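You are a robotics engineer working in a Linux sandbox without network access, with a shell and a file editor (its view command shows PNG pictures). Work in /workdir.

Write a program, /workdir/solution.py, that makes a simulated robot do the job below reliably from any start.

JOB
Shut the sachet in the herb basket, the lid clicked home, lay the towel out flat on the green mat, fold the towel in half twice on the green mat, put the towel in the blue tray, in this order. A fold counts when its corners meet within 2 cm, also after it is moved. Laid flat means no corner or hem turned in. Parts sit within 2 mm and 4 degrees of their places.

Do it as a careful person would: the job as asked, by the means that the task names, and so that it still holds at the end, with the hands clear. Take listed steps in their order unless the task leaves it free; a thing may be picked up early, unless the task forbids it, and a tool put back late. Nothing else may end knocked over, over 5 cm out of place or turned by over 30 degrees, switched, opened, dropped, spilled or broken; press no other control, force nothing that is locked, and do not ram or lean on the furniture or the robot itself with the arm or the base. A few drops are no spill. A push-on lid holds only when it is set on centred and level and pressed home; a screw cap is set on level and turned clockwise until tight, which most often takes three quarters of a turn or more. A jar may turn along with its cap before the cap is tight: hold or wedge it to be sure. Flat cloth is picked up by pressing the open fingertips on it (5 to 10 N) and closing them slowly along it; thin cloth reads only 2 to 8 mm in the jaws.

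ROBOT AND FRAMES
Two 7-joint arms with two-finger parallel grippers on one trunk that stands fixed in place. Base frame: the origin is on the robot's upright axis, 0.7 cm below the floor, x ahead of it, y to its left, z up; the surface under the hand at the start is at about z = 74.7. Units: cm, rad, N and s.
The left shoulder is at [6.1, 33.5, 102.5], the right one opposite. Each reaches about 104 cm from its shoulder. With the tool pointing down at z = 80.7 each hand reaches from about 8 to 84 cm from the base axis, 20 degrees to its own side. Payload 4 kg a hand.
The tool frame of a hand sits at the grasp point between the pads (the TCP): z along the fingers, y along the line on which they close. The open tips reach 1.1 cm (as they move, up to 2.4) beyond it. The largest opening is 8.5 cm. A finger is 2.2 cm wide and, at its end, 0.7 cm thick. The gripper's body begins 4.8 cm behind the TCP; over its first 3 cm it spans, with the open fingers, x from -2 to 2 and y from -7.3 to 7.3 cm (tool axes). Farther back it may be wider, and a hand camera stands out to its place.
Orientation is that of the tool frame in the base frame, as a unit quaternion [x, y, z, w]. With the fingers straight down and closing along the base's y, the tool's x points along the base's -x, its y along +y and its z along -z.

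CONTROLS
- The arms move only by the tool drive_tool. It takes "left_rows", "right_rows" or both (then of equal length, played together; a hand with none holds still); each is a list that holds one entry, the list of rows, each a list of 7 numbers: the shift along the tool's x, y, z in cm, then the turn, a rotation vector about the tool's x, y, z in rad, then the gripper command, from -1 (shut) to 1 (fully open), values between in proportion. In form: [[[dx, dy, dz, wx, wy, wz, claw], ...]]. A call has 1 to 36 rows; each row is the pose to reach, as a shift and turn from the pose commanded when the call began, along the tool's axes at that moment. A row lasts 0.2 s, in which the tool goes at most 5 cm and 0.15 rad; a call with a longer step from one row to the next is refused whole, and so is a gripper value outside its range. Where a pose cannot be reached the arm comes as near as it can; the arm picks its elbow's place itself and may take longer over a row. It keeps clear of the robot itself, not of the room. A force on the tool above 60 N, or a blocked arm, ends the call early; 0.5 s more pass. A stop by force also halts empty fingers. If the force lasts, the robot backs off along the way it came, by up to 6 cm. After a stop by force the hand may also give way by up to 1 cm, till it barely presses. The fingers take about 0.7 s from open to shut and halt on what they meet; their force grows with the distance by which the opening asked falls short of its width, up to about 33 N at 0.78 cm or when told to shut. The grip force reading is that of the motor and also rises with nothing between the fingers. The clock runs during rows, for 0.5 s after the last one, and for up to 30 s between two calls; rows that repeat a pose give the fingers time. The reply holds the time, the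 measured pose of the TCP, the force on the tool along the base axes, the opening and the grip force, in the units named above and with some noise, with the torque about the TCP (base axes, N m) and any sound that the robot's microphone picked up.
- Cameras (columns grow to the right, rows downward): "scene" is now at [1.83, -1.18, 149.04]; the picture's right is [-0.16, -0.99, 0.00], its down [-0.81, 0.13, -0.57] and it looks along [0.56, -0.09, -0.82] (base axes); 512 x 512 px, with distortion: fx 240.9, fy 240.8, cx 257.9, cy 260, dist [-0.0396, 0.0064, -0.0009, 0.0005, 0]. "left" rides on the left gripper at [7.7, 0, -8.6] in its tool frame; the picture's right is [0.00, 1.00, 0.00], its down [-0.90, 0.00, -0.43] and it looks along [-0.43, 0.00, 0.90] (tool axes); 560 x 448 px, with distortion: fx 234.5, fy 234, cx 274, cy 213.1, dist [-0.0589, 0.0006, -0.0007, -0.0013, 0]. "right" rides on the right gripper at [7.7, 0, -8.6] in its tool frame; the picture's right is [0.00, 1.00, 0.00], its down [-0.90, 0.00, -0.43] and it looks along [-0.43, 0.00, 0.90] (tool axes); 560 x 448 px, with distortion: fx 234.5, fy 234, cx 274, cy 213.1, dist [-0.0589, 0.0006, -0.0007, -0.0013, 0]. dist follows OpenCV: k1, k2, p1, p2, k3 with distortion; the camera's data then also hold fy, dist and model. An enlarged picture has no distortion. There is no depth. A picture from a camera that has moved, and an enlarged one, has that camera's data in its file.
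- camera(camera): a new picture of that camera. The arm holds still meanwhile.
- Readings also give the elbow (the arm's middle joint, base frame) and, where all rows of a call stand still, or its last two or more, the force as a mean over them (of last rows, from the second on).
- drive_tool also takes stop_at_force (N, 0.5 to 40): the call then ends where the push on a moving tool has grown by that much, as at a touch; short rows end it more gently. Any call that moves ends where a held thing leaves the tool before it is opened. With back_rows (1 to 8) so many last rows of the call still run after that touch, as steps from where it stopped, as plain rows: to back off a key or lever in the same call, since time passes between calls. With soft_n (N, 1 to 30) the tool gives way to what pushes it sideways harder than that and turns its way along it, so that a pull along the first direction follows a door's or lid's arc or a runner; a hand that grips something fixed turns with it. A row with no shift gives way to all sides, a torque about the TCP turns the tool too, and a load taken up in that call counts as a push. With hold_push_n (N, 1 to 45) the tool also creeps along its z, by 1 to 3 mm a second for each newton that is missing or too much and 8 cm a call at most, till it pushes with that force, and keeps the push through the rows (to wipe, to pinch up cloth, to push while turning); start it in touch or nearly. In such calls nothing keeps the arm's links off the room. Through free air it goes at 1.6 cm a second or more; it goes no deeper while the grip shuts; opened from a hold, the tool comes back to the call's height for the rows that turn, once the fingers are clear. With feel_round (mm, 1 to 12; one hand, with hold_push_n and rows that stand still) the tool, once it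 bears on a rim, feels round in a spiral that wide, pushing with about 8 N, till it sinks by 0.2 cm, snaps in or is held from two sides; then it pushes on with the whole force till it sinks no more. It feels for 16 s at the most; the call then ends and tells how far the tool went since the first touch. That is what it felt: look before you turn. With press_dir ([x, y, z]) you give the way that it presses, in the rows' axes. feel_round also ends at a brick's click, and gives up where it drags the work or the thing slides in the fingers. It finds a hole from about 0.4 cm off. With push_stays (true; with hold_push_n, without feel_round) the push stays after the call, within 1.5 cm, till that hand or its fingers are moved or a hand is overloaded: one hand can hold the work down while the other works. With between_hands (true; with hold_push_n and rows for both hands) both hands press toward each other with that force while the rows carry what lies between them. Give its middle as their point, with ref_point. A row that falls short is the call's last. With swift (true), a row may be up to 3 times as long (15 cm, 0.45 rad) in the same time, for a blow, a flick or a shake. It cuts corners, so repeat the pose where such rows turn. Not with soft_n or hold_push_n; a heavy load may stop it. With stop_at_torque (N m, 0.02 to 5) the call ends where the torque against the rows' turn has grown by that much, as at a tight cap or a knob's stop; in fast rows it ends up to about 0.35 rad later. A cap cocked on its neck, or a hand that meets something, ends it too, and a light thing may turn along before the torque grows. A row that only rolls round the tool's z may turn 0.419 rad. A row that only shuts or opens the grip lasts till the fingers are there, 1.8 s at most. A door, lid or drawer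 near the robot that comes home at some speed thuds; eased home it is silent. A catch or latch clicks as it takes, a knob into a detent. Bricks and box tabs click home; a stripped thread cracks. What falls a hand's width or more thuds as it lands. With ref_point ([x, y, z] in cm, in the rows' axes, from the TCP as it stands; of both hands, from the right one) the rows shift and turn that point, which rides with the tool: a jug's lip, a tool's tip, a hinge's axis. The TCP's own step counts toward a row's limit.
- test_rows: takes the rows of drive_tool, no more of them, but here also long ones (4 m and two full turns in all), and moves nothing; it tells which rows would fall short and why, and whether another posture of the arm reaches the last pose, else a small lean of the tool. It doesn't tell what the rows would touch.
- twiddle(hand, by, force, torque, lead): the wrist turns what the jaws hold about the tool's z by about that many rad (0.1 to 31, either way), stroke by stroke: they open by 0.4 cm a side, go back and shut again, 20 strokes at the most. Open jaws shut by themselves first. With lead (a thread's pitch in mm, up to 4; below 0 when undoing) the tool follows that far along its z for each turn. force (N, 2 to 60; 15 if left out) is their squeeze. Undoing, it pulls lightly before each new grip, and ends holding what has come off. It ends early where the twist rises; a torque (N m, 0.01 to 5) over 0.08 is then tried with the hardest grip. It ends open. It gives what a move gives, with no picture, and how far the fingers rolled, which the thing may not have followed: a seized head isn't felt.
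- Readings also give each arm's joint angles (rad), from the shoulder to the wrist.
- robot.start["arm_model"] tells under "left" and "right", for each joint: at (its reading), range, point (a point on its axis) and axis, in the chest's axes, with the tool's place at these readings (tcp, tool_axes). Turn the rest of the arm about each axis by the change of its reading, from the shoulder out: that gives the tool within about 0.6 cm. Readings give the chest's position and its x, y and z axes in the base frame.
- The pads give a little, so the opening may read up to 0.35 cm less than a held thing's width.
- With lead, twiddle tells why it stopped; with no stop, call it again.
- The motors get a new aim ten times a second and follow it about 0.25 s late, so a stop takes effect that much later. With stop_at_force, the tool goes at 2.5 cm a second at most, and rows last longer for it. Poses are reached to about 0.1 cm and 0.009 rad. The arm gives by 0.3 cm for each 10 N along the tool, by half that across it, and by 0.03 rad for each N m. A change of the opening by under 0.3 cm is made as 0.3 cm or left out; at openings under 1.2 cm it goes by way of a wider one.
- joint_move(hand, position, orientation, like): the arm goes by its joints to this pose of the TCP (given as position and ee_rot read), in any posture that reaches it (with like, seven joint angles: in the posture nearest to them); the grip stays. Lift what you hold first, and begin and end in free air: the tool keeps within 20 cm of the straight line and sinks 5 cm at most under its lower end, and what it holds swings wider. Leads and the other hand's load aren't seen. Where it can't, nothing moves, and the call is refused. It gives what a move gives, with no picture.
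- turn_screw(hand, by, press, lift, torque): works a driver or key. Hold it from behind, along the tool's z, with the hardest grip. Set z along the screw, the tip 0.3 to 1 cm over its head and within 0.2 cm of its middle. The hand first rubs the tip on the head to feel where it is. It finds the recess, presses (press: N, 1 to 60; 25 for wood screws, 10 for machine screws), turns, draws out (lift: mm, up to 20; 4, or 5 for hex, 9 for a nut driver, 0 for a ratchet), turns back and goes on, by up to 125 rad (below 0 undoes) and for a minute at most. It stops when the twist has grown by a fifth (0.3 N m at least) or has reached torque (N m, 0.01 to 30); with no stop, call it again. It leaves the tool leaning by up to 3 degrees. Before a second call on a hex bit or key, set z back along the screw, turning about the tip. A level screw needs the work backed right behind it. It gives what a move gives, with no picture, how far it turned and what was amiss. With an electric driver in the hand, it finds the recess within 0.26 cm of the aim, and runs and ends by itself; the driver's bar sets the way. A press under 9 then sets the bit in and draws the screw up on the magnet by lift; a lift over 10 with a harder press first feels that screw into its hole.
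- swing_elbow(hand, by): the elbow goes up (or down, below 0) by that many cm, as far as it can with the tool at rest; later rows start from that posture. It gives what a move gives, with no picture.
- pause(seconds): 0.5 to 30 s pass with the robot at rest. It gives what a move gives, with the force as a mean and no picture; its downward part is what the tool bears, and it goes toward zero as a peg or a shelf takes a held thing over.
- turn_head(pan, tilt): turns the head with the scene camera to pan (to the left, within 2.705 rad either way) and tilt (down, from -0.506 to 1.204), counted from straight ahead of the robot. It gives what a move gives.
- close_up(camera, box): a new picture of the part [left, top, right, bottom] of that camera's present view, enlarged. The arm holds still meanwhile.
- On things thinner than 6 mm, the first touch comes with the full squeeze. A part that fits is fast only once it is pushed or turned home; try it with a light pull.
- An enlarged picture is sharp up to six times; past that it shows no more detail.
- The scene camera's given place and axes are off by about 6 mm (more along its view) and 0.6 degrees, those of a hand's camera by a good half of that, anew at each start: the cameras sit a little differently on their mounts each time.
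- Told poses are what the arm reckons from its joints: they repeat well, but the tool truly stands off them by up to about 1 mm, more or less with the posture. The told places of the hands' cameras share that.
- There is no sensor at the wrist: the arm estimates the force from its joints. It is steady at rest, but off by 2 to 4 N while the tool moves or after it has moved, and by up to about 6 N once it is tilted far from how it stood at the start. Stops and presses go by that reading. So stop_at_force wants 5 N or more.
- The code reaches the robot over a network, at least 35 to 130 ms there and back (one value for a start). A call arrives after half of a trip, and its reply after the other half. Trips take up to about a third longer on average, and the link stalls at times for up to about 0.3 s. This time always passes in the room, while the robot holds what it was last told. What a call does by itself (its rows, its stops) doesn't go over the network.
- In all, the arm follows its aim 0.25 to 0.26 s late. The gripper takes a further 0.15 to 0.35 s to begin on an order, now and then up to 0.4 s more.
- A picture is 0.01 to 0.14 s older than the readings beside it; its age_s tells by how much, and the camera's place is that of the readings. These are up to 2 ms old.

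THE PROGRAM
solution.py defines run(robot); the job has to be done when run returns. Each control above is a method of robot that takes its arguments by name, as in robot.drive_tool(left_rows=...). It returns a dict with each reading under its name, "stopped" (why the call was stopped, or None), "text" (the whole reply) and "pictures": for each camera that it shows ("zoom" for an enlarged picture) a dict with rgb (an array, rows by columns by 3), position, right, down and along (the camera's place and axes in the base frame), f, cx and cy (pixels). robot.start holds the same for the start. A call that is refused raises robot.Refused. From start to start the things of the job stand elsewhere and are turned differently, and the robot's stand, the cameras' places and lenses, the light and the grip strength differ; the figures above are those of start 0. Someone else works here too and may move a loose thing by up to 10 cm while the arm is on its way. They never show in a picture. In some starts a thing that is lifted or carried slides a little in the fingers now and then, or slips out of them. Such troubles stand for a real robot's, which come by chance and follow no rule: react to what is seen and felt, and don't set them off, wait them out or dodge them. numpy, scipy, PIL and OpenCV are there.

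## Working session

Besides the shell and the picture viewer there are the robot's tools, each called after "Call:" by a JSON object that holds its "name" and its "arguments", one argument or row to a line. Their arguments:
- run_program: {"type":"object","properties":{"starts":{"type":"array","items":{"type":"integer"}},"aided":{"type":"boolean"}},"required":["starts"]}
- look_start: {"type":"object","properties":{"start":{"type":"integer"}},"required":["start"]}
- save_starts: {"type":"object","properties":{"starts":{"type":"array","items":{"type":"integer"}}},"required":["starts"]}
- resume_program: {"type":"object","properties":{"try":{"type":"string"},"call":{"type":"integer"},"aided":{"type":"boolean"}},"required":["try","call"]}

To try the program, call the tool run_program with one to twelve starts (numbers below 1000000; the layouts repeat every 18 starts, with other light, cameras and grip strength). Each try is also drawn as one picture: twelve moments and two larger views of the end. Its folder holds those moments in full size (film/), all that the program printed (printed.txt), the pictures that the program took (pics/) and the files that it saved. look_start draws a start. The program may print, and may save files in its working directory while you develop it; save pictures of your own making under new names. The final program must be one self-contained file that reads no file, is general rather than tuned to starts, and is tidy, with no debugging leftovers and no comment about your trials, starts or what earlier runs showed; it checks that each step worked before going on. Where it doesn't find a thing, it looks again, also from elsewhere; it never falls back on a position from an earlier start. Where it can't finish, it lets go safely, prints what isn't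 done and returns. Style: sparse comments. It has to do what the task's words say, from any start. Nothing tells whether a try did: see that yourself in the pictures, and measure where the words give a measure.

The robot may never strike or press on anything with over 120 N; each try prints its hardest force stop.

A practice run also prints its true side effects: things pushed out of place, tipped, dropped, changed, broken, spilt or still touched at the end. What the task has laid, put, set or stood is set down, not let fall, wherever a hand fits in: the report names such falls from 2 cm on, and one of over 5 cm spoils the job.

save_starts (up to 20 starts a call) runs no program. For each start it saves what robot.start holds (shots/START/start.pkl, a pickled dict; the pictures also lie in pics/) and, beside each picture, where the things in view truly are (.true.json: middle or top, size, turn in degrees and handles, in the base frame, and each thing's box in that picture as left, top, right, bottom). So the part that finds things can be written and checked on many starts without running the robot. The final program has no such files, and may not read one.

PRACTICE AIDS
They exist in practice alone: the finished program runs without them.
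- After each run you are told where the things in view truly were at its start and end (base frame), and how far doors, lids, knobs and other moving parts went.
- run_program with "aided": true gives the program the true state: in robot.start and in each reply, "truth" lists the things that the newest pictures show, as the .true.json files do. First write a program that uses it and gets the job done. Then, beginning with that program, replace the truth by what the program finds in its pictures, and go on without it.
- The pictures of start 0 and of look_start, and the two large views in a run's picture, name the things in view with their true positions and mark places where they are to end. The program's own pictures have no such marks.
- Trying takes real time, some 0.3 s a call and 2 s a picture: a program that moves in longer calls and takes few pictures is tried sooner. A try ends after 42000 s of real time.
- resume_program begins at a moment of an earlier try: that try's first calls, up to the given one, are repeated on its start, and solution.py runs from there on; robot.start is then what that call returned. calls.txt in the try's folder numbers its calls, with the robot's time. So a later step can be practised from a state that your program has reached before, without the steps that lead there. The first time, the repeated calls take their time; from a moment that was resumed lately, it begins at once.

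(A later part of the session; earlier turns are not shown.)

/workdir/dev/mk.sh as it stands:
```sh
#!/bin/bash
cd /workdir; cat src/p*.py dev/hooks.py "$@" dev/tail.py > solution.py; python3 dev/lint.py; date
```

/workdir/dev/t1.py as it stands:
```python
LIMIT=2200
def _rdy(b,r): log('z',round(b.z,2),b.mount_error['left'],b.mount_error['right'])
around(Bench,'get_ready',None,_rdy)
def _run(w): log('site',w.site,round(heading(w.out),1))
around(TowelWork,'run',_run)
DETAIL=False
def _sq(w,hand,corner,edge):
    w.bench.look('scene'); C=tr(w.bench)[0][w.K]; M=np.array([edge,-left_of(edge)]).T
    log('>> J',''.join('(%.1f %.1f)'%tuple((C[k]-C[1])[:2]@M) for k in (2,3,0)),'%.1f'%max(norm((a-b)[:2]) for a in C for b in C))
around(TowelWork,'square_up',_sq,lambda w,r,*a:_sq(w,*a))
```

```bash
cd /workdir && cat src/p3_basket.py src/p5_main.py
```

```text
class Bench(Body):
    """The robot with what it knows of the mat and the tray."""

    def __init__(self, robot):
        super().__init__(robot)
        self.z = 74.5  # a guess until the mat has been felt
        self.mat = self.tray = self.tray_axis = self.basket = None
        self.postures = {}

    def rest_pose(self, hand):
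        return pose([33, 50 * SIDE[hand], 104], 0.3 * SIDE[hand])

    def park(self, *hands):
        ways = {}
        for hand in hands or SIDE:
            now, rest = self.pose(hand), self.rest_pose(hand)
            if norm(now[:3] - rest[:3]) > 2:
                rise = max(0.0, self.z + 15 - now[2])
                ways[hand] = [reaching(hand, self.tips(hand) + UP * rise, now[3], now[4:6], now[6]), rest]
        if ways:
            with contextlib.suppress(Trouble):
                self.move(ways)
        for hand in ways:
            if abs(self.joints(hand) - self.postures[hand]).max() > 0.6:
                self.home(hand)

    def home(self, hand):
        q = self.rest_pose(hand)
        self.call("joint_move", hand=hand, position=q[:3].tolist(), like=[-0.5 * SIDE[hand], 0.2, 0, 1.7, 0, 1.2, 0],
                  orientation=Rotation.from_matrix(tool_axes(q)).as_quat().tolist())
        self.postures.setdefault(hand, self.joints(hand))

    def scene_views(self, target):
        """The head camera's view, then others turned about the target."""
        yield self.look("scene")
        for pan in (0, 0.3, -0.3):
            self.call("turn_head", pan=heading(target) + pan, tilt=0.96)
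            yield self.look("scene")

    def find_bench(self):
        for view in self.scene_views((60, -10)):
            self.mat = find_mat(view, self.z)
            tray = None if self.mat is None else find_tray(view, self.z, self.mat)
            if tray is not None:
                self.tray, self.tray_axis = tray
                return view
        raise Trouble("the mat and the tray are not to be seen")

    def tray_outline(self, margin=0.0):
        return rectangle(self.tray, self.tray_axis, TRAY_SIZE + 2 * margin)

    def ground(self, p):
        return self.z + TRAY_FLOOR * (depth_in(self.tray_outline(), p) > 0)

    def inspect_tray(self, hand):
        """Takes a closer look at the tray and at the shut basket in it."""
        self.find_bench()
        yaw = heading(outward(hand, self.tray))
        q = reaching(hand, at(self.tray, self.z + 36), yaw, opening=WIDE)
        self.go(hand, q)
        view = self.look(hand)
        self.tray, self.tray_axis = find_tray(view, self.z, self.mat) or (self.tray, self.tray_axis)
        lid = find_part(view, "lid", self.z + TRAY_FLOOR + LID_SEAT, self.basket, 12, 0.5)
        self.basket = self.basket if lid is None else lid

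    def bare_spot(self, hand, view):
        xs, ys = np.arange(15, 95.0), np.arange(-70, 70.0)
        grid = np.stack([*np.meshgrid(xs, ys), np.full((len(ys), len(xs)), self.z)], -1)
        bare = cv2.remap(np.uint8(colours(view.rgb)["mat"]), np.float32(view.project(grid)), None, cv2.INTER_NEAREST)
        room = ndimage.distance_transform_edt(np.pad(cv2.medianBlur(bare, 3), 1))[1:-1, 1:-1]
        away = np.linalg.norm(grid[..., :2] - shoulder(hand)[:2], axis=-1)
        score = np.where((away > 35) & (away < 76), np.minimum(room, 10) - away / 30, -9)
        return grid.reshape(-1, 3)[np.argmax(score), :2]

    def calibrate(self, hand):
        """Feels the mat's height and finds how the hand's camera sits on its mount."""
        spot = self.bare_spot(hand, self.find_bench())
        yaw = heading(outward(hand, spot))
        lean = least_lean(hand, [at(spot, self.z), at(spot, self.z + 12)], yaw)
        self.go(hand, *(tips_at(at(spot, self.z + h), yaw, lean) for h in (12, 2.5)))
        if not self.go(hand, tips_at(at(spot, self.z - 3.5), yaw, lean), step=0.25, stop_at_force=7):
            raise Trouble("the mat wasn't felt")
        self.z = self.tips(hand)[2] - 1.1 * np.sin(norm(lean))
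        above = moved(self.pose(hand), UP * 1.0, opening=WIDE)
        self.drive({hand: [moved(above, opening=0), above]})
        fingers = self.position(hand) + finger_outline(self.opening(hand)) @ self.axes(hand).T
        around = fingers + np.array(list(itertools.product((-0.8, 0.8), repeat=3)))[:, None]
        offset = camera_offset(self.zoom(hand, self.look(hand), around.reshape(-1, 3)), fingers)
        if offset is None:
            raise Trouble("the fingertips weren't made out")
        self.mount_error[hand] = self.axes(hand).T @ offset

    def get_ready(self):
        for hand in SIDE:
            self.home(hand)
        for hand in SIDE:
            persist(lambda: self.calibrate(hand), self.park, 3)
            self.park(hand)


class BasketWork:
    """The right hand puts the sachet into the basket and presses the lid on."""

    HAND = "right"
    GRIPS = {"sachet": (2.2, 3.15), "lid": (1.45, 1.6)}  # the fingertips' height over the foot, the width held

    def __init__(self, bench):
        self.bench = bench
        self.floor = bench.z + TRAY_FLOOR
        self.places = {}
        self.yaw, self.lean = 0.0, np.zeros(2)
        self.view = self.put_back = None

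    def over(self, xy, height, opening):
        return tips_at(at(xy, self.floor + height), self.yaw, self.lean, opening)

    def overviews(self):
        bench, hand = self.bench, self.HAND
        bench.park()
        view = bench.find_bench()
        yield bench.zoom("scene", view, [at(p, bench.z + 2) for p in bench.tray_outline(7)])
        for turn in (0, 1.2, -1.2):
            yaw = heading(outward(hand, bench.tray)) + turn
            bench.go(hand, reaching(hand, at(bench.tray, bench.z + 28), yaw, opening=WIDE))
            yield bench.look(hand)

    def survey(self, *names):
        for view in self.overviews():
            for name in set(names) - set(self.places):
                foot = find_part(view, name, self.floor, self.bench.tray, 32, 0.5)
                if foot is not None:
                    self.places[name] = foot
            if set(names) <= set(self.places):
                break
        else:
            raise Trouble("not found: " + ", ".join(set(names) - set(self.places)))
        middle = np.mean(list(self.places.values()), axis=0)[:2]
        ahead = heading(outward(self.HAND, middle))
        self.yaw = ahead + np.clip(wrap(heading(middle - self.bench.tray) - ahead), -1.8, 1.8)
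        self.lean = least_lean(self.HAND, [p + UP * h for p in self.places.values() for h in (1, 10)], self.yaw)

    def inspect(self, name, height=9.0, opening=WIDE):
        """Looks down on a part from close by, following it if it has been moved."""
        aim = self.places.pop(name)
        for _ in range(3):
            self.bench.go(self.HAND, over_view(self.over(aim, height, opening), aim))
            self.view = self.bench.look(self.HAND)
            foot = find_part(self.view, name, self.floor, aim, 14, 0.2, any_height=True)
            if foot is None:
                break
            if norm(foot[:2] - aim[:2]) < 1.6:
                self.places[name] = foot
                return foot
            aim = foot
        raise Trouble(f"the {name} isn't where it was")

    def locate(self, name):
        if name in self.places:
            with contextlib.suppress(Trouble):
                return self.inspect(name)
        self.survey(name)
        return self.inspect(name)

    def take(self, name):
        bench, hand = self.bench, self.HAND
        height, width = self.GRIPS[name]
        foot = self.locate(name)
        level = bench.ground(foot) - self.floor
        if name == "lid" and foot[2] > self.floor + 2.5:
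            level = LID_SEAT + 0.5
        grasp = moved(self.over(foot, level + height, width), opening=width + 2.2)
        bench.go(hand, moved(grasp, UP * 5), moved(grasp, UP * 2))
        if bench.go(hand, grasp, step=0.5, stop_at_force=10) and bench.position(hand)[2] > grasp[2] + 0.5:
            raise Trouble(f"the fingers met something on their way to the {name}")
        self.put_back = grasp
        bench.grip(0, hand)
        if abs(bench.opening(hand) - width) > 0.6:
            raise Trouble(f"the {name} isn't in the fingers")
        bench.go(hand, self.over(foot, height + max(BASKET_HEIGHT + 0.4, level + 1.5), 0), step=2.5)

    def bring_over_basket(self, name):
        height = self.GRIPS[name][0] + BASKET_HEIGHT
        basket = self.inspect("basket", height + 0.6, 0)
        self.bench.go(self.HAND, self.over(basket - 4.5 * at(towards(self.yaw), 0), height + 1.2, 0),
                      self.over(basket, height + 1.2, 0), step=2.5)
        return basket

    def sachet_is_in(self):
        basket = self.locate("basket")
        u, v = self.view.project([at(basket[:2] + p, self.floor + 3.6) for p in COMPASS]).astype(int).T
        return colours(self.view.rgb)["olive"][v, u].mean() > 0.6

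    def insert_sachet(self):
        bench, hand = self.bench, self.HAND
        if self.sachet_is_in():
            return
        self.take("sachet")
        low = self.over(self.bring_over_basket("sachet"), BASKET_HEIGHT + 0.05, 0)
        if bench.go(hand, low, step=0.4, stop_at_force=7) and bench.position(hand)[2] > low[2] + 1.2:
            raise Trouble("the sachet didn't go into the basket")
        self.let_go(5.0)
        if not self.sachet_is_in():
            raise Trouble("the sachet isn't in the basket")

    def shut_lid(self):
        bench, hand = self.bench, self.HAND
        if "basket" not in self.places:
            self.locate("basket")
        self.take("lid")
        home = self.over(self.bring_over_basket("lid"), LID_SEAT + self.GRIPS["lid"][0], 0)
        bench.go(hand, moved(home, -UP * 0.8), step=0.25, stop_at_force=7)
        presses = [{"hold_push_n": 22}, {"hold_push_n": 35, "feel_round": 4}, {"hold_push_n": 45}]
        on_rim = bench.position(hand)[2] > home[2] + 0.45
        for press in presses[int(on_rim):]:
            if bench.heard("snap", "click") or bench.opening(hand) < 1:
                break
            bench.drive({hand: [bench.pose(hand)] * 8}, press_dir=(-bench.axes(hand)[2]).tolist(), **press)
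        if not bench.heard("snap", "click"):
            raise Trouble("the lid didn't click")
        bench.basket = self.places["basket"]
        with contextlib.suppress(Trouble):
            self.let_go(4.0)

    def let_go(self, opening):
        bench, hand = self.bench, self.HAND
        self.put_back = None
        bench.grip(opening, hand)
        bench.go(hand, self.over(bench.tips(hand), 9, opening))

    def recover(self):
        """Lifts the hand and sets a held part back where it stood."""
        bench, hand = self.bench, self.HAND
        bench.go(hand, moved(bench.pose(hand), UP * max(0.0, self.floor + 8 - bench.tips(hand)[2])))
        if self.put_back is not None and bench.asked[hand] == 0 and bench.opening(hand) > 1.0:
            place = moved(self.put_back, opening=0)
            bench.go(hand, moved(place, UP * (bench.position(hand)[2] - place[2])))
            bench.go(hand, place, step=0.5, stop_at_force=7)
            self.let_go(bench.opening(hand) + 2)

    def run(self):
        with contextlib.suppress(Trouble):
            self.survey("sachet", "basket", "lid")
        persist(self.insert_sachet, self.recover, 6)
        persist(self.shut_lid, self.recover, 6)


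def run(robot):
    bench = Bench(robot)
    to_do = {"shut the sachet in the basket": BasketWork, "fold the towel and put it in the tray": TowelWork}
    try:
        bench.get_ready()
        for task, work in list(to_do.items()):
            work(bench).run()
            del to_do[task]
    except Trouble as trouble:
        print(f"Not done ({trouble}): " + "; ".join(to_do))
    with contextlib.suppress(Trouble):
        bench.park()
```

```bash
cd /workdir && cat src/p4_towel.py
```

```text
Grip = collections.namedtuple("Grip", "corner edge yaw inset layers")


class TowelWork:
    """Spreads the towel, folds it twice and lays it in the tray."""

    SIZE = np.array([39.7, 29.6])
    HALF, QUARTER = np.array([40.3, 15.6]), np.array([21.3, 16.2])
    LAYER = 0.45
    BITES = {1: (3.0, 0.45), 2: (4.2, 0.8), 4: (5.8, 1.45)}  # by layers: how far in and how high a finger pins them

    def __init__(self, bench):
        self.bench = bench
        self.site, self.out = self.choose_site()
        self.along = left_of(self.out)
        self.tried = []
        self.moves = []

    def choose_site(self):
        """Middle and outward axis of a place for the flat towel: on the mat, off the tray, within reach."""
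        mat, tray = self.bench.mat, self.bench.tray_outline()

        def merit(x, y, turn):
            middle = np.array([x, y])
            far_left, near_left, near_right, far_right = box = rectangle(middle, towards(turn), self.SIZE[::-1])
            room = min(*(min(depth_in(mat, p), -depth_in(tray, p) - 2) for p in box),
                       *(-depth_in(box, p) - 2 for p in tray))
            wrists = {"left": (far_left + [5, 0], near_left, near_right + [5, -10]), "right": (far_right, middle)}
            spans = np.array([norm(p - shoulder(hand)[:2]) for hand in SIDE for p in wrists[hand]])
            margins = np.r_[(room - 4) / 1.5, (72 - spans) / 2, (spans - 30) / 3]
            return -np.exp(-margins).sum() - turn ** 2

        x, y, turn = max(itertools.product(range(42, 66), range(-10, 40, 2), np.arange(-0.4, 0.41, 0.1)),
                         key=lambda option: merit(*option))
        return np.array([x, y], float), towards(turn)

    def spot(self, out, along, height):
        return at(self.site + self.out * out + self.along * along, self.bench.z + height)

    def survey(self, height=LAYER):
        bench = self.bench
        bench.park()
        z = bench.z + height
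        for view in bench.scene_views(self.site):
            outline = find_towel(view, z, bench.mat)
            if outline is not None:
                around = [at(p + 5 * d, z) for p in outline[::10] for d in COMPASS[::12]]
                outline = find_towel(bench.zoom("scene", view, around), z, bench.mat)
            if outline is not None:
                return outline
        raise Trouble("the towel isn't to be seen")

    def corner_near(self, hand, place):
        """The corner as the hand's camera sees it."""
        view, z = self.bench.look(hand), self.bench.z + self.LAYER
        outline = find_towel(view, z, self.bench.mat)
        fingers = view.project(self.bench.tips(hand))[1]
        corners = [] if outline is None else [
            c for c in corners_of(outline) if norm(c.place - place) < 6 and 12 < view.project(at(c.place, z))[1] < fingers - 22]
        if not corners:
            raise Trouble("the towel isn't where it was")
        return min(corners, key=lambda c: c.flaw + norm(c.place - place) / 2)

    def pin_of(self, grip):
        """Where the inner finger pins the cloth, and the way in from the edge."""
        inward = left_of(grip.edge) * np.copysign(1, grip.corner.inward @ left_of(grip.edge))
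        inset = max(grip.inset, 2.4 / np.tan(np.clip(grip.corner.angle, 0.7, 1.5)))
        return grip.corner.place + inset * grip.edge + self.BITES[grip.layers][0] * inward, inward

    def sweep(self, hand, grip):
        """Poses in which one fingertip rests on the cloth while the other sweeps its edge in along the ground."""
        (pin, inward), (depth, height) = self.pin_of(grip), self.BITES[grip.layers]
        pin = at(pin, self.bench.ground(pin) + height)
        sideways = least_lean(hand, [pin, pin + UP * 6], grip.yaw, inward * 0.2, level=True) - inward * 0.2
        poses = []
        for opening in np.arange(depth + 1.2, height + 0.75, -0.4):
            lean = sideways + inward * np.arcsin(height / (opening + 0.7))
            q = tips_at(pin + UP * 1.1 * np.sin(norm(sideways)), grip.yaw, lean, opening)
            closing = tool_axes(q)[:, 1]
            poses.append(moved(q, -closing * np.copysign(opening / 2, closing[:2] @ inward)))
        return poses

    def best_grip(self, hand, corner, edge, turn, inset):
        """The grip at a corner that leaves room for a later turn, and its ease."""
        def room(grip):
            poses = self.sweep(hand, grip)
            after = 2.2 - abs(grip.yaw + turn - heading(outward(hand, self.spot(0, 18 * SIDE[hand], 0))))
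            reach = min(ease(hand, moved(poses[0], UP * 4)), ease(hand, poses[-1]), 0.55 - norm(poses[0][4:6]))
            before = 2.25 - abs(grip.yaw - heading(outward(hand, corner.place)))
            return min(reach, before, after, 0.05) - 0.01 * (towards(grip.yaw) @ edge)

        grip = max((Grip(corner, edge, heading(edge) + k * PI, inset, 1) for k in (-1, 0, 1)), key=room)
        return grip, room(grip)

    def inspect(self, grips):
        """The grips with their corners as seen from straight above."""
        for _ in range(3):
            ways = {}
            for hand, (corner, _, yaw, *_) in grips.items():
                q = reaching(hand, at(corner.place - 6 * towards(yaw), self.bench.z + 9), yaw, opening=5)
                ways[hand] = [over_view(q, corner.place)]
            self.bench.move(ways)
            seen = {hand: grip._replace(corner=self.corner_near(hand, grip.corner.place)) for hand, grip in grips.items()}
            if all(norm(seen[hand].corner.place - grips[hand].corner.place) < 2.5 for hand in grips):
                return seen
            grips = seen
        raise Trouble("the towel's corner isn't clear")

    def take(self, grips):
        bench = self.bench
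        sweeps = {hand: self.sweep(hand, grip) for hand, grip in grips.items()}
        bench.move({hand: [moved(poses[0], UP * h) for h in (6, 2.5)] for hand, poses in sweeps.items()})
        for hand, poses in sweeps.items():
            bench.go(hand, moved(poses[0], -UP * 0.4), step=0.4, stop_at_force=6)
            level = bench.position(hand)[2] - poses[0][2] - 0.1
            sweeps[hand] = [moved(q, UP * level) for q in poses]
        bench.drive(sweeps)
        bench.grip(0, *grips)
        self.check_hold(grips)

    def check_hold(self, grips):
        if any(self.bench.opening(hand) < 0.18 * grip.layers for hand, grip in grips.items()):
            raise Trouble("the towel isn't in the fingers")

    def carry(self, grips, ways, turn=0.0, lean=(0, 0)):
        self.bench.move({hand: [reaching(hand, p, grips[hand].yaw + turn, lean) for p in way]
                         for hand, way in ways.items()}, step=3)
        self.check_hold(grips)

    def release(self, hands, away):
        bench = self.bench
        bench.grip(5, *hands)
        poses = {hand: bench.pose(hand) for hand in hands}
        bench.move({hand: [reaching(hand, bench.tips(hand) + at(away, 2.5), q[3], q[4:6], 5)]
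                    for hand, q in poses.items()}, step=1.5)

    def staleness(self, corner):
        return 1.5 * sum(norm(corner.place - place) < 3 for place in self.tried)

    def drag_out(self, outline):
        """Hangs the towel from one corner and draws it out over the mat, which leaves another corner at its tail."""
        middle = outline.mean(axis=0)
        options = []
        for corner, hand in itertools.product(corners_of(outline), SIDE):
            offset = middle - corner.place
            prominence = offset @ self.along if self.moves == ["drag"] else min(norm(offset), 15)
            cost = corner.flaw - prominence / 8 + self.staleness(corner) + 2 * (hand == "right")
            turns = wrap(heading(-self.along) - heading(corner.inward)) + 2 * PI * np.arange(-1, 2)
            for edge, turn in itertools.product(edges_of(corner), turns):
                grip, room = self.best_grip(hand, corner, edge, turn, 1.9)
                options.append((cost + abs(turn) / 20 - 20 * min(room, 0) - room, hand, grip, turn))
        if not options:
            raise Trouble("the towel shows no corner")
        _, hand, grip, turn = min(options, key=lambda option: option[0])
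        self.tried.append(grip.corner.place)
        grips = self.inspect({hand: grip})
        self.take(grips)
        self.moves = []
        self.carry(grips, {hand: [at((grip.corner.place + middle) / 2, self.bench.z + 25)]})
        first, last = (-19, min(28, 15 + depth_in(self.bench.mat, self.spot(3, 20, 0)))) if hand == "left" else (-12, 6)
        way = [self.spot(9 - 8 * u, first + (last - first) * u, h) for u, h in ((0, 51), (0.2, 43), (0.55, 22), (1, 1.2))]
        for part in (way[:1], way[1:]):
            self.carry(grips, {hand: part}, turn)
        self.release(grips, self.along * 2)
        self.moves, self.tried = ["drag"], []

    def pairs(self, outline):
        """Pairs of corners that span a long edge or a diagonal, with their cost."""
        corners = [c for c in corners_of(outline) if c.angle < 2.2 and c.flaw < 2.5]
        edge_tries = 5 if area(outline) > 0.75 * self.SIZE.prod() else 2
        for a, b in itertools.permutations(corners, 2):
            gap, way = norm(b.place - a.place), unit(b.place - a.place)
            across = (outline - a.place) @ left_of(way)
            if across.max() < -across.min():
                continue
            cost = a.flaw + b.flaw + self.staleness(a) + self.staleness(b)
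            askew = np.arccos(np.clip([edges_of(a)[0] @ way, -edges_of(b)[1] @ way], -1, 1))
            if (-5.5 < gap - self.SIZE[0] < 2 and across.max() > 20
                    and min(4 * askew + [a.flaw, b.flaw]) < 1.8 and askew.max() < 0.85):
                if self.moves.count("edge") < edge_tries:
                    yield cost - across.min() / 8 + abs(gap - self.SIZE[0]) / 3, a, b, "edge"
            elif -7.5 < gap - norm(self.SIZE) < 4 and self.moves == ["drag"]:
                yield cost + 4 + abs(gap - norm(self.SIZE)) / 8, a, b, "diagonal"

    def pair_grips(self, left, right, span):
        """Both hands' grips and the turn that brings them side by side; None if out of reach."""
        line = unit(left.place - right.place)
        turn = wrap(heading(self.along) - heading(line))
        grips = {}
        for hand, corner in (("left", left), ("right", right)):
            # A diagonal is held beside its corners, so that they stay clear of the crease.
            offset = -1.9 * SIDE[hand] * line if span == "edge" else corner.flanks[int(hand == "left")]
            grips[hand], room = self.best_grip(hand, corner, unit(offset), turn, norm(offset))
            if room < -0.04 or line[1] < -0.1:
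                return None
        return grips, turn

    def lay_out(self, grips, turn, span, middle):
        """Hangs the towel between both hands and draws it out over the site."""
        self.tried += [grip.corner.place for grip in grips.values()]
        grips = self.inspect(grips)
        self.take(grips)
        self.moves.append(span)
        left, right = (grip.corner.place for grip in grips.values())
        held = {hand: self.bench.tips(hand) for hand in SIDE}
        slack = (self.SIZE[0] if span == "edge" else norm(self.SIZE)) - norm(left - right)
        half = (norm(held["left"] - held["right"]) + np.clip(slack, -1, 3)) / 2
        self.carry(grips, {hand: [p + UP * 22] for hand, p in held.items()})
        side = np.copysign(1, (middle - left) @ left_of(right - left)) if span == "edge" else -1
        profile = {"edge": ((20, 31), (13, 24), (-2, 10), (-12, 0.9)),
                   "diagonal": ((19, 37), (19, 31), (6, 25), (-6, 10), (-16, 0.9))}[span]
        self.carry(grips, {hand: [self.spot(side * out, half * SIDE[hand], h) for out, h in profile] for hand in SIDE}, turn)
        self.release(grips, -side * self.out)
        self.tried = [self.spot(-side * 14.5, (half + 2) * SIDE[hand], 0)[:2] for hand in SIDE] if span == "edge" else []

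    def spread(self, outline):
        for cost, a, b, span in sorted(self.pairs(outline), key=lambda pair: pair[0]):
            plan = self.pair_grips(a, b, span) or self.pair_grips(b, a, span)
            if cost < 8 and plan:
                return self.lay_out(*plan, span, outline.mean(axis=0))
        return self.drag_out(outline)

    def flat_edges(self, outline):
        """Grips at the near and the far edge if the towel lies flat on the mat within reach, else None."""
        quad = quadrilateral(outline, self.SIZE)
        if quad is None or any(c.flaw > 1.3 or depth_in(self.bench.mat, c.place) < 1 for c in quad):
            return None
        plans = [self.pair_grips(*pair, "edge") for pair in (quad[:2], quad[:1:-1])]
        if not all(plans) or abs(plans[0][1]) > 0.35:
            return None
        near, far = (self.inspect(grips) for grips, _ in plans)
        corners = [grip.corner for grip in (near["left"], near["right"], far["right"], far["left"])]
        lengths = [norm(a.place - b.place) for a, b in zip(corners, corners[1:] + corners[:1])]
        return (near, far) if abs(lengths - np.tile(self.SIZE, 2)).max() < 1.3 else None

    def lay_flat(self):
        for _ in range(8):
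            outline = self.survey()
            edges = self.flat_edges(outline)
            if edges:
                self.moves, self.tried = [], []
                return edges
            self.spread(outline)
        raise Trouble("the towel doesn't lie flat yet")

    def fold(self, grips, targets, way, top, height, tilt):
        """Carries the held corners over in an arc and lays them on the targets."""
        bench = self.bench
        ways = {hand: [] for hand in grips}
        for (hand, grip), k in itertools.product(grips.items(), range(1, 9)):
            start, held = bench.pose(hand), bench.tips(hand)[:2]
            offset = held - grip.corner.place
            end = targets[hand] + offset - 2 * (offset @ way) * way
            u = (1 - np.cos(PI * k / 8)) / 4 + k / 16
            rise = 0.5 + (height - 0.5) * u + top * abs(np.sin(PI * k / 8)) ** 0.8
            lean = start[4:6] * max(0, 1 - k / 4) - way * tilt * max(0, k - 2) / 6
            ways[hand].append(reaching(hand, at(held + (end - held) * u, bench.z + rise), start[3], lean))
        bench.move(ways, step=3)
        self.check_hold(grips)

    def fold_lengthwise(self, near, far):
        along = unit(sum(SIDE[hand] * grip.corner.place for grips in (near, far) for hand, grip in grips.items()))
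        way = left_of(along)
        skew = np.mean([far[hand].corner.place - near[hand].corner.place for hand in SIDE], axis=0) @ along
        self.take(far)
        # The upper layer gains length on the inside of the next fold, so it starts a little back.
        targets = {hand: near[hand].corner.place + (skew / 2 - back) * along - 1.4 * way
                   for hand, back in zip(SIDE, (1.1, 0.3))}
        self.fold(far, targets, way, 9, 1.8, 0.35)
        self.release(far, way)

    def folded_corners(self, size, height):
        quad = quadrilateral(self.survey(height), size)
        if quad is None:
            raise Trouble("the towel isn't folded evenly")
        return quad

    def fold_across(self):
        near_left, near_right, _, _ = self.folded_corners(self.HALF, 0.8)
        out = left_of(unit(near_right.place - near_left.place))
        grip, target = self.inspect({hand: Grip(corner, out, heading(out), 5.5, 2)
                                     for hand, corner in zip(SIDE, (near_left, near_right))}).values()
        way = unit(target.corner.place - grip.corner.place)
        self.bench.park("right")
        self.take({"left": grip})
        self.fold({"left": grip}, {"left": target.corner.place - 0.3 * way}, way, 13, 2.8, 0.5)
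        self.release(["left"], 6 * way)

    def square_up(self, hand, corner, edge):
        """Taps the layers that stand out at the open end back into line with the others."""
        bench, way = self.bench, -left_of(edge)
        ahead = heading(outward(hand, corner.place))
        yaw = ahead + wrap(heading(way) - ahead, PI)
        corner = self.inspect({hand: Grip(corner, edge, yaw, 0, 4)})[hand].corner
        above, ready, beside, home = (
            reaching(hand, at(corner.place + 1.1 * edge + s * way, bench.ground(corner.place) + h), yaw)
            for s, h in ((2.3, 9), (2.3, 4.5), (2.3, 0.3), (-0.5, 0.3)))
        bench.grip(0, hand)
        bench.go(hand, above, ready)
        bench.go(hand, beside, step=0.5, stop_at_force=8)
        if bench.position(hand)[2] < beside[2] + 0.3:
            bench.go(hand, home, beside, step=0.5, stop_at_force=10)
        bench.go(hand, above)
        return corner

    def tray_plans(self, grip):
        """For each way along the tray that the towel can be drawn out: its merit, the turn and where the fingers end."""
        bench = self.bench
        inward = self.pin_of(grip)[1]

        def room(middle, way):
            track = rectangle(middle - 1.2 * way, way, self.QUARTER + [5.6, 0])
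            walls = min(depth_in(bench.tray_outline(-0.5), p) for p in track)
            return min(walls, -depth_in(track, bench.basket) - 2.8, 2.5) - norm(middle - bench.tray) / 8

        spots = [bench.tray + a * bench.tray_axis + b * left_of(bench.tray_axis)
                 for a in np.arange(-7, 7.1, 0.25) for b in range(-3, 4)]
        for way in (bench.tray_axis, -bench.tray_axis):
            middle = max(spots, key=lambda p: room(p, way))
            turn = wrap(heading(-way) - heading(inward))
            end = (middle + (self.QUARTER[0] / 2 - self.BITES[4][0]) * way
                   + (grip.inset - self.QUARTER[1] / 2) * towards(heading(grip.edge) + turn))
            reach = min(ease("right", reaching("right", at(end - 18 * way, bench.z + 25), grip.yaw + turn)),
                        ease("right", tips_at(at(end + 3 * way, bench.z + 4), grip.yaw + turn)))
            yield room(middle, way) + 5 * min(reach, 0.08) - abs(turn) / 2, turn, end, way

    def put_away(self):
        bench, hand = self.bench, "right"
        near_left, corner, _, _ = self.folded_corners(self.QUARTER, 1.5)
        bench.inspect_tray(hand)
        out = left_of(unit(corner.place - near_left.place))
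        corner = self.square_up(hand, corner, out)
        grips = self.inspect({hand: Grip(corner, out, heading(out), 5.5, 4)})
        _, turn, end, way = max(self.tray_plans(grips[hand]), key=lambda plan: plan[0])
        pin, inward = self.pin_of(grips[hand])
        self.take(grips)
        self.carry(grips, {hand: [at(pin + s * inward, bench.z + h) for s, h in ((2, 9), (8, 17), (8, 25))]},
                   lean=0.4 * inward)
        profile = ((18, 25), (18, 17), (13, 13), (6, 7.5), (0, 3.2), (-0.7, 2.0))
        self.carry(grips, {hand: [at(end - s * way, bench.z + h) for s, h in profile]}, turn)
        # One finger stays on the towel while the other lets its end spread out, then slides it clear of the wall.
        q = bench.pose(hand)
        steps = [(opening, 0) for opening in (2, 3, 4, 5, 6, 6.8, 6.8, 6.8)] + [(6.8, back) for back in (0.8, 1.6, 2.4)]
        bench.drive({hand: [tips_at(at(end + way * (opening / 2 - back), bench.z + 2.0), q[3], q[4:6], opening)
                            for opening, back in steps]})
        with contextlib.suppress(Trouble):
            bench.go(hand, moved(bench.pose(hand), UP * 7))

    def check_tray(self):
        outline = self.survey(2.0)
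        if min(depth_in(self.bench.tray_outline(), p) for p in outline) < -2:
            raise Trouble("the towel isn't in the tray")
        if abs(bounding_box(outline)[2] - self.QUARTER).max() > 2.5:
            raise Trouble("the towel didn't stay folded")

    def recover(self):
        """Lowers a held towel onto the mat, lets go and brings the arms back to their usual posture."""
        bench = self.bench
        ways = {}
        for hand in SIDE:
            tips, yaw = bench.tips(hand), bench.pose(hand)[3]
            if bench.asked[hand] == 0 and bench.opening(hand) > 0.15 and tips[2] > bench.z + 6:
                place = self.spot(0, -8, 0) if depth_in(bench.tray_outline(3), tips) > 0 else tips
                ways[hand] = [reaching(hand, at(place, z), yaw) for z in (tips[2], bench.z + 5)]
        if ways:
            with contextlib.suppress(Trouble):
                bench.move(ways, step=3)
        bench.grip(5, *SIDE)
        bench.park()

    def attempt(self):
        self.fold_lengthwise(*persist(self.lay_flat, self.recover, 6))
        persist(self.fold_across, self.recover, 3)
        persist(self.put_away, self.recover, 3)
        self.check_tray()

    def run(self):
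        persist(self.attempt, self.recover, 4)
```

```bash
cd /workdir && sed -i 's/^LIMIT=2200/LIMIT=4000/' dev/t1.py && cat dev/hooks.py dev/tail.py dev/sum.sh && dev/mk.sh dev/tl.py dev/t1.py
```

```text
# ---- dev hooks
import time as _time, traceback as _tb, builtins as _b
_T0=_time.time()
np.set_printoptions(precision=2,suppress=True,linewidth=200)
_LOG=open('log.txt','w',buffering=1)
def log(*a): _b.print(*a,file=_LOG)
def print(*a): _b.print(*a); log(*a)
_call=Body.call
Body.n=0; Body.truth={}; VERBOSE=False; LIMIT=1800
def call(s,control,**k):
    s.n+=1
    if _time.time()-_T0>LIMIT: raise TimeoutError
    if control=='joint_move': log('home',k['hand'],s.joints(k['hand']))
    out=_call(s,control,**k)
    if out.get('truth'): s.truth={**s.truth,**{t['name']:t for t in out['truth']}}
    if control not in('camera','close_up'):
        l=s.state
        hs=[h for h in SIDE if h+'_rows' in k or k.get('hand')==h]
        extra=[x.replace("the force on the tool changed by as much as was asked","FORCE").split("; the commanded")[0][:170] for x in l['text'].split('\n') if x and not x.startswith(('left_','right_','time','chest','head','left joints','right joints','truth'))]
        (print if VERBOSE or any('FORCE' not in e for e in extra) else log)(f"#{s.n} t={l['time']:.1f}", *[f"| {h[0].upper()} {l[h+'_position']} F{l.get(h+'_mean force') or l[h+'_wrist_force']} o={l[h+'_opening']} g={l[h+'_gripper_force']}" for h in hs], *extra)
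    else:
        t={t['name']:t for t in out.get('truth') or []}.get('towel')
        log(f"#{s.n} {control} {k['camera']}", (t['own_corners'],t['lies_open'],t['top_z']) if t else '')
    return out
Body.call=call

_run=run
def run(robot):
    try: _run(robot)
    except Exception as e:
        print('EXC',repr(e),[(f.name,f.lineno) for f in _tb.extract_tb(e.__traceback__)][-5:])
    print('real',round(_time.time()-_T0))
#!/bin/bash
cd /workdir; r=${1:-$(ls runs | tail -1 | cut -c1-3)}
for d in $(ls -d runs/${r}_* | sort -t t -k3 -n); do echo -n "${d#*start}: "; grep -E '^>>|left the tool|^EXC|trying again' $d/log.txt | grep -v -E "ended early: stopped.*left the" | sed -E 's/>> open ([0-9.]+) top.*/[\1]/; s/>> take//; s/.*left the tool.*/SLIP/; s/.*the towel isn.t in the fingers.*/EMPTY/; s/.*the towel isn.t where it was.*/MOVED/; s/>> //; s/:c//g; s/\+[01]\.[0-9]//g' | tr '\n' ' ' | tr -s ' '; echo; done; date
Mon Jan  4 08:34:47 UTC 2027
```

Call:
{"name": "run_program", "arguments": {
  "starts": [0,1,2,3,4,5,6,7,8,9,10,11],
  "aided": true
}}

```text
start 0: the program ran to its end; ended at 303 s after 154 calls; force stops 0; side effects: none; picture: runs/052_start0/film.png
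truly, at the start (base frame, cm): herb sachet middle [60.9, -36.9, 76.7], turned -93.0 degrees; basket lid middle [61.1, -29.1, 76.5], turned -93.0 degrees; towel middle [52.4, 12.3, 77.1], its own corners [[62.6, 17.8, 77.7], [58.8, 6.2, 75.0], [58.5, 8.2, 75.6], [40.7, 23.3, 75.0]], 26% lying open; green mat top [67.2, -9.9, 74.7], turned -93.0 degrees; return tray top [48.0, -36.0, 75.1], turned -93.0 degrees; blue tray middle [48.0, -36.0, 76.5], turned -93.0 degrees; herb basket middle [60.8, -44.3, 77.3], turned -93.0 degrees
truly, at the end (base frame, cm): basket lid middle [61.6, -44.5, 80.1], turned -93.0 degrees; towel middle [45.3, -34.6, 76.3], its own corners [[54.8, -40.7, 76.0], [54.9, -41.6, 75.4], [53.9, -41.6, 77.4], [55.8, -40.7, 76.2]], 26% lying open; green mat top [67.2, -9.9, 74.7], turned -93.0 degrees; return tray top [48.0, -36.0, 75.1], turned -93.0 degrees; blue tray middle [48.0, -36.0, 76.5], turned -93.0 degrees; herb basket middle [61.6, -44.5, 77.3], turned -91.0 degrees
#46 t=86.4 | R [60.95, -44.51, 82.59] F[-1.17, -0.1, 8.2] o=1.6 g=32.8 the right tool went since the first touch: [0.1, 0.0, 0.03]
#47 t=88.6 | R [61.25, -44.57, 82.24] F[-8.61, 0.37, 34.77] o=1.6 g=33.2 heard: snap
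real 813

start 1: the program ran to its end; ended at 339 s after 165 calls; force stops 0; side effects: none; picture: runs/052_start1/film.png
truly, at the start (base frame, cm): herb sachet middle [33.9, -28.2, 76.1], turned 101.0 degrees; basket lid middle [35.7, -35.8, 75.9], turned 101.0 degrees; towel middle [43.0, 25.1, 76.2], its own corners [[53.8, 22.5, 74.6], [47.9, 16.4, 74.4], [45.1, 18.1, 76.0], [43.7, 36.5, 74.4]], 27% lying open; green mat top [61.9, -2.5, 74.1], turned -92.0 degrees; return tray top [46.7, -25.9, 74.5], turned 101.0 degrees; blue tray middle [46.7, -25.9, 75.9], turned 101.0 degrees; herb basket middle [32.3, -21.0, 76.7], turned 101.0 degrees
truly, at the end (base frame, cm): basket lid middle [32.3, -20.9, 79.5], turned 101.0 degrees; towel middle [50.0, -27.9, 75.8], its own corners [[39.7, -22.3, 77.0], [39.6, -22.8, 75.9], [39.5, -23.8, 75.4], [40.2, -22.7, 74.8]], 26% lying open; green mat top [61.9, -2.5, 74.1], turned -92.0 degrees; return tray top [46.7, -25.9, 74.5], turned 101.0 degrees; herb basket middle [32.3, -20.9, 76.7], turned 102.0 degrees; blue tray middle [46.7, -25.9, 75.9], turned 101.0 degrees; pump head middle [54.6, -80.0, 80.9], turned -92.0 degrees
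#45 t=80.1 | R [32.38, -21.0, 81.95] F[-0.72, -0.62, 19.45] o=1.55 g=44.0 heard: snap
real 952

start 2: the program ran to its end; ended at 349 s after 167 calls; force stops 0; side effects: none; picture: runs/052_start2/film.png
truly, at the start (base frame, cm): herb sachet middle [55.7, -39.2, 76.4], turned -91.0 degrees; basket lid middle [55.6, -31.4, 76.1], turned -91.0 degrees; towel middle [41.4, 19.8, 76.5], its own corners [[53.0, 18.3, 74.8], [46.6, 11.0, 74.7], [43.9, 13.1, 77.2], [40.5, 34.1, 74.6]], 27% lying open; green mat top [61.2, -12.0, 74.4], turned -91.0 degrees; return tray top [42.7, -38.7, 74.8], turned -91.0 degrees; blue tray middle [42.7, -38.7, 76.1], turned -91.0 degrees; herb basket middle [55.7, -46.6, 77.0], turned -91.0 degrees
truly, at the end (base frame, cm): basket lid middle [56.3, -46.9, 79.7], turned -91.0 degrees; towel middle [40.8, -36.1, 75.9], its own corners [[49.4, -44.5, 76.5], [49.9, -42.8, 75.5], [50.0, -41.6, 75.5], [49.4, -43.8, 75.0]], 28% lying open; green mat top [61.2, -12.0, 74.4], turned -91.0 degrees; return tray top [42.7, -38.7, 74.8], turned -91.0 degrees; blue tray middle [42.7, -38.7, 76.1], turned -91.0 degrees; herb basket middle [56.3, -46.9, 77.0], turned -89.0 degrees
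#46 t=90.8 | R [55.92, -46.81, 82.05] F[-1.51, -0.31, 7.64] o=1.6 g=24.2 the right tool went since the first touch: [0.07, 0.06, 0.03]
#47 t=93.0 | R [56.17, -46.92, 81.83] F[-9.44, 3.11, 36.12] o=1.6 g=25.2 heard: snap
real 958

start 3: the program ran to its end; ended at 421 s after 211 calls; force stops 0; side effects: none; picture: runs/052_start3/film.png
truly, at the start (base frame, cm): herb sachet middle [73.7, -30.9, 75.3], turned -76.0 degrees; basket lid middle [71.6, -23.4, 75.0], turned -76.0 degrees; towel middle [51.8, 21.3, 75.4], its own corners [[63.2, 22.2, 73.6], [58.4, 14.3, 73.6], [55.8, 15.3, 75.2], [49.5, 33.4, 73.5]], 27% lying open; green mat top [71.9, -3.2, 73.3], turned -76.0 degrees; return tray top [61.0, -33.8, 73.7], turned -76.0 degrees; blue tray middle [61.0, -33.8, 75.0], turned -76.0 degrees; herb basket middle [75.7, -38.0, 75.9], turned -76.0 degrees
truly, at the end (base frame, cm): basket lid middle [76.0, -38.1, 78.6], turned -81.0 degrees; towel middle [57.1, -30.5, 74.8], its own corners [[46.9, -26.0, 76.2], [45.4, -26.7, 74.8], [46.6, -26.7, 74.5], [46.3, -26.1, 73.9]], 27% lying open; green mat top [71.9, -3.2, 73.3], turned -76.0 degrees; return tray top [61.0, -33.8, 73.7], turned -76.0 degrees; blue tray middle [61.0, -33.8, 75.0], turned -76.0 degrees
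#47 t=76.9 | R [75.88, -38.13, 81.11] F[-6.84, -1.01, 17.19] o=1.59 g=40.6 heard: snap
real 1226

start 4: the program ran to its end; ended at 389 s after 196 calls; force stops 0; side effects: none; picture: runs/052_start4/film.png
truly, at the start (base frame, cm): herb sachet middle [60.4, -33.5, 76.7], turned -103.0 degrees; basket lid middle [62.0, -25.9, 76.4], turned -103.0 degrees; towel middle [59.0, 21.9, 77.0], its own corners [[70.1, 23.7, 77.0], [65.2, 14.4, 75.0], [65.2, 15.7, 75.5], [53.0, 33.9, 75.0]], 25% lying open; green mat top [71.5, -8.1, 74.7], turned -103.0 degrees; return tray top [47.8, -30.3, 75.1], turned -103.0 degrees; blue tray middle [47.8, -30.3, 76.4], turned -103.0 degrees; herb basket middle [58.9, -40.8, 77.3], turned -103.0 degrees
truly, at the end (base frame, cm): basket lid middle [59.1, -40.8, 80.0], turned -102.0 degrees; towel middle [44.9, -27.8, 76.3], its own corners [[52.0, -36.8, 77.6], [53.7, -36.5, 76.0], [52.5, -35.9, 75.9], [52.1, -36.5, 75.4]], 26% lying open; green mat top [71.5, -8.1, 74.7], turned -103.0 degrees; return tray top [47.8, -30.3, 75.1], turned -103.0 degrees; blue tray middle [47.8, -30.3, 76.4], turned -103.0 degrees; herb basket middle [59.1, -40.8, 77.3], turned -103.0 degrees; knurled nut middle [50.7, -78.8, 83.8], turned -103.0 degrees; pump head middle [49.7, -82.9, 81.5], turned -103.0 degrees
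#47 t=81.5 | R [58.92, -40.82, 82.29] F[-4.61, -3.66, 17.62] o=1.61 g=23.1 heard: snap
real 1113

start 5: the program ran to its end; ended at 353 s after 186 calls; force stops 0; side effects: none; picture: runs/052_start5/film.png
truly, at the start (base frame, cm): herb sachet middle [65.0, -36.1, 76.5], turned -7.0 degrees; basket lid middle [57.3, -35.3, 76.2], turned -7.0 degrees; towel middle [41.6, 4.1, 76.8], its own corners [[51.3, 8.1, 75.5], [48.9, -1.1, 74.8], [48.0, 0.7, 77.5], [35.2, 16.4, 75.1]], 24% lying open; green mat top [70.6, -17.7, 74.5], turned -76.0 degrees; return tray top [63.2, -48.9, 74.9], turned -7.0 degrees; blue tray middle [63.2, -48.9, 76.2], turned -7.0 degrees; herb basket middle [72.4, -36.8, 77.1], turned -7.0 degrees
truly, at the end (base frame, cm): basket lid middle [72.7, -36.8, 79.8], turned -7.0 degrees; towel middle [58.8, -51.2, 76.1], its own corners [[51.3, -60.0, 75.4], [50.6, -59.0, 75.2], [50.5, -58.4, 77.2], [50.5, -60.0, 76.0]], 27% lying open; green mat top [70.6, -17.7, 74.5], turned -76.0 degrees; return tray top [63.2, -48.9, 74.9], turned -7.0 degrees; blue tray middle [63.2, -48.9, 76.2], turned -7.0 degrees
#45 t=78.2 | R [72.68, -36.95, 82.09] F[-4.23, 0.95, 16.39] o=1.61 g=30.5 heard: snap
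real 962

start 6: the program ran to its end; ended at 385 s after 191 calls; force stops 0; side effects: none; picture: runs/052_start6/film.png
truly, at the start (base frame, cm): herb sachet middle [46.9, -44.9, 76.3], turned 144.0 degrees; basket lid middle [53.3, -49.3, 76.1], turned 144.0 degrees; towel middle [44.7, 14.6, 76.5], its own corners [[56.0, 16.6, 74.7], [50.7, 7.1, 74.6], [49.8, 9.5, 77.7], [41.0, 28.4, 74.6]], 27% lying open; green mat top [67.0, -8.7, 74.3], turned -84.0 degrees; return tray top [54.9, -34.6, 74.7], turned 144.0 degrees; herb basket middle [40.8, -40.6, 76.9], turned 144.0 degrees; blue tray middle [54.9, -34.6, 76.1], turned 144.0 degrees
truly, at the end (base frame, cm): basket lid middle [41.0, -40.6, 79.7], turned 150.0 degrees; towel middle [58.2, -34.1, 76.0], its own corners [[46.9, -36.6, 77.2], [46.5, -38.4, 76.0], [47.5, -37.4, 75.6], [47.4, -37.1, 75.0]], 27% lying open; green mat top [67.0, -8.7, 74.3], turned -84.0 degrees; return tray top [54.9, -34.6, 74.7], turned 144.0 degrees; herb basket middle [41.0, -40.6, 76.9], turned 144.0 degrees; blue tray middle [54.9, -34.6, 76.1], turned 144.0 degrees
the lid isn't in the fingers; trying again
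#53 t=103.0 | R [40.9, -40.49, 82.34] F[-1.52, -1.18, 5.89] o=1.6 g=43.7 the right tool went since the first touch: [0.01, 0.06, 0.01]
#54 t=105.2 | R [41.01, -40.45, 81.89] F[-6.25, -1.25, 36.81] o=1.6 g=43.6 heard: snap
real 1057

start 7: the program ran to its end; ended at 314 s after 174 calls; force stops 0; side effects: none; picture: runs/052_start7/film.png
truly, at the start (base frame, cm): herb sachet middle [67.3, -38.3, 76.3], turned -97.0 degrees; basket lid middle [68.0, -30.5, 76.1], turned -97.0 degrees; towel middle [52.1, 21.5, 76.6], its own corners [[63.2, 23.1, 74.6], [58.0, 14.1, 74.6], [57.4, 16.6, 79.3], [47.1, 34.4, 74.6]], 26% lying open; green mat top [67.0, -8.7, 74.3], turned -85.0 degrees; return tray top [54.4, -36.5, 74.7], turned -97.0 degrees; blue tray middle [54.4, -36.5, 76.1], turned -97.0 degrees; herb basket middle [66.6, -45.6, 76.9], turned -97.0 degrees
truly, at the end (base frame, cm): basket lid middle [66.7, -45.7, 79.7], turned -97.0 degrees; towel middle [51.2, -33.6, 75.9], its own corners [[59.2, -42.1, 76.9], [60.1, -41.1, 75.9], [60.2, -40.0, 75.5], [59.3, -41.7, 75.0]], 27% lying open; green mat top [67.0, -8.7, 74.3], turned -85.0 degrees; return tray top [54.4, -36.5, 74.7], turned -97.0 degrees; blue tray middle [54.4, -36.5, 76.1], turned -97.0 degrees; herb basket middle [66.7, -45.7, 76.9], turned -96.0 degrees
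#45 t=71.5 | R [66.78, -45.61, 82.07] F[-3.53, 1.42, 17.47] o=1.6 g=32.2 heard: snap
real 949

start 8: the program ran to its end; ended at 368 s after 181 calls; force stops 0; side effects: none; picture: runs/052_start8/film.png
truly, at the start (base frame, cm): herb sachet middle [67.6, -42.3, 76.4], turned -80.0 degrees; basket lid middle [66.0, -34.7, 76.2], turned -80.0 degrees; towel middle [49.1, 15.5, 76.5], its own corners [[60.3, 15.7, 75.2], [55.6, 8.0, 74.7], [52.5, 8.4, 77.2], [45.9, 29.6, 74.7]], 27% lying open; green mat top [67.6, -14.5, 74.4], turned -80.0 degrees; return tray top [54.8, -44.3, 74.8], turned -80.0 degrees; blue tray middle [54.8, -44.3, 76.2], turned -80.0 degrees
truly, at the end (base frame, cm): basket lid middle [69.5, -49.7, 79.8], turned -80.0 degrees; towel middle [51.3, -41.1, 76.1], its own corners [[40.8, -35.9, 75.2], [40.8, -37.5, 75.7], [40.6, -36.9, 76.1], [40.9, -36.2, 76.9]], 26% lying open; green mat top [67.6, -14.5, 74.4], turned -80.0 degrees; return tray top [54.8, -44.4, 74.8], turned -80.0 degrees; blue tray middle [54.8, -44.4, 76.2], turned -80.0 degrees
#45 t=77.6 | R [69.34, -49.71, 82.09] F[-4.51, 1.42, 16.36] o=1.61 g=26.7 heard: snap
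real 1018

start 9: the program ran to its end; ended at 311 s after 168 calls; force stops 0; side effects: none; picture: runs/052_start9/film.png
truly, at the start (base frame, cm): herb sachet middle [56.3, -37.8, 76.4], turned -93.0 degrees; basket lid middle [56.5, -30.0, 76.2], turned -93.0 degrees; towel middle [41.2, 14.7, 76.7], its own corners [[52.4, 13.2, 74.7], [46.4, 6.3, 74.7], [44.7, 8.3, 76.9], [40.6, 27.6, 74.7]], 26% lying open; green mat top [62.9, -10.9, 74.4], turned -93.0 degrees; return tray top [43.3, -36.7, 74.8], turned -93.0 degrees; blue tray middle [43.3, -36.7, 76.2], turned -93.0 degrees; herb basket middle [56.0, -45.2, 77.0], turned -93.0 degrees
truly, at the end (base frame, cm): basket lid middle [56.3, -45.3, 79.8], turned -94.0 degrees; towel middle [40.7, -35.2, 76.0], its own corners [[50.0, -41.6, 75.7], [49.5, -42.7, 75.1], [49.0, -43.2, 77.0], [50.9, -42.0, 76.2]], 27% lying open; green mat top [62.9, -10.9, 74.4], turned -93.0 degrees; return tray top [43.3, -36.7, 74.8], turned -93.0 degrees; blue tray middle [43.3, -36.7, 76.2], turned -93.0 degrees; herb basket middle [56.3, -45.3, 77.0], turned -94.0 degrees
#47 t=72.7 | R [56.18, -45.37, 82.27] F[-3.35, -0.15, 18.33] o=1.6 g=33.0 heard: snap
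the towel isn't in the fingers; trying again
real 865

start 10: the program ran to its end; ended at 365 s after 178 calls; force stops 0; side effects: none; picture: runs/052_start10/film.png
truly, at the start (base frame, cm): herb sachet middle [68.1, -17.1, 76.5], turned -79.0 degrees; basket lid middle [66.4, -9.5, 76.3], turned -79.0 degrees; towel middle [49.7, 31.7, 76.7], its own corners [[61.1, 35.8, 74.8], [57.0, 25.4, 74.8], [54.9, 27.5, 76.5], [44.2, 45.5, 74.8]], 26% lying open; green mat top [67.7, 10.6, 74.5], turned -79.0 degrees; return tray top [55.3, -19.4, 74.9], turned -79.0 degrees; blue tray middle [55.3, -19.4, 76.3], turned -79.0 degrees; herb basket middle [69.8, -24.3, 77.1], turned -79.0 degrees
truly, at the end (base frame, cm): basket lid middle [70.2, -24.5, 79.9], turned -78.0 degrees; towel middle [51.8, -15.7, 76.1], its own corners [[41.7, -11.6, 75.8], [41.2, -10.8, 75.2], [41.2, -10.7, 77.3], [40.4, -11.3, 75.9]], 25% lying open; green mat top [67.7, 10.6, 74.5], turned -79.0 degrees; return tray top [55.3, -19.4, 74.9], turned -79.0 degrees
#45 t=80.7 | R [70.19, -24.55, 82.27] F[-1.36, 0.87, 8.22] o=1.6 g=27.1 the right tool went since the first touch: [0.37, -0.11, -0.88] heard: snap stopped in row 8 (right hand): it sank and bears again, or is held from two sides
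real 1048

start 11: the program ran to its end; ended at 363 s after 187 calls; force stops 0; side effects: none; picture: runs/052_start11/film.png
truly, at the start (base frame, cm): herb sachet middle [51.7, -45.1, 76.5], turned -167.0 degrees; basket lid middle [59.3, -43.2, 76.2], turned -167.0 degrees; towel middle [46.3, 14.5, 76.8], its own corners [[56.4, 17.2, 76.7], [52.5, 8.0, 74.8], [53.3, 10.6, 75.7], [37.1, 27.1, 74.8]], 24% lying open; green mat top [61.7, -6.3, 74.5], turned -86.0 degrees; return tray top [49.1, -32.3, 74.9], turned -167.0 degrees; blue tray middle [49.1, -32.3, 76.2], turned -167.0 degrees; herb basket middle [44.5, -46.9, 77.1], turned -167.0 degrees
truly, at the end (base frame, cm): basket lid middle [45.0, -47.0, 79.9], turned -167.0 degrees; towel middle [50.8, -28.7, 76.1], its own corners [[46.4, -39.4, 75.2], [49.5, -39.2, 75.4], [46.9, -39.6, 75.6], [46.5, -39.9, 76.1]], 27% lying open; green mat top [61.7, -6.3, 74.5], turned -86.0 degrees; return tray top [49.1, -32.4, 74.9], turned -167.0 degrees; herb basket middle [45.0, -47.0, 77.1], turned -166.0 degrees; blue tray middle [49.1, -32.4, 76.2], turned -167.0 degrees
#52 t=93.2 | R [44.81, -46.93, 82.3] F[0.05, -1.29, 8.86] o=1.59 g=23.4 the right tool went since the first touch: [0.07, 0.08, 0.03]
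#53 t=95.4 | R [44.94, -47.03, 82.01] F[-6.43, 1.8, 38.02] o=1.59 g=24.2 heard: snap
real 1020
```

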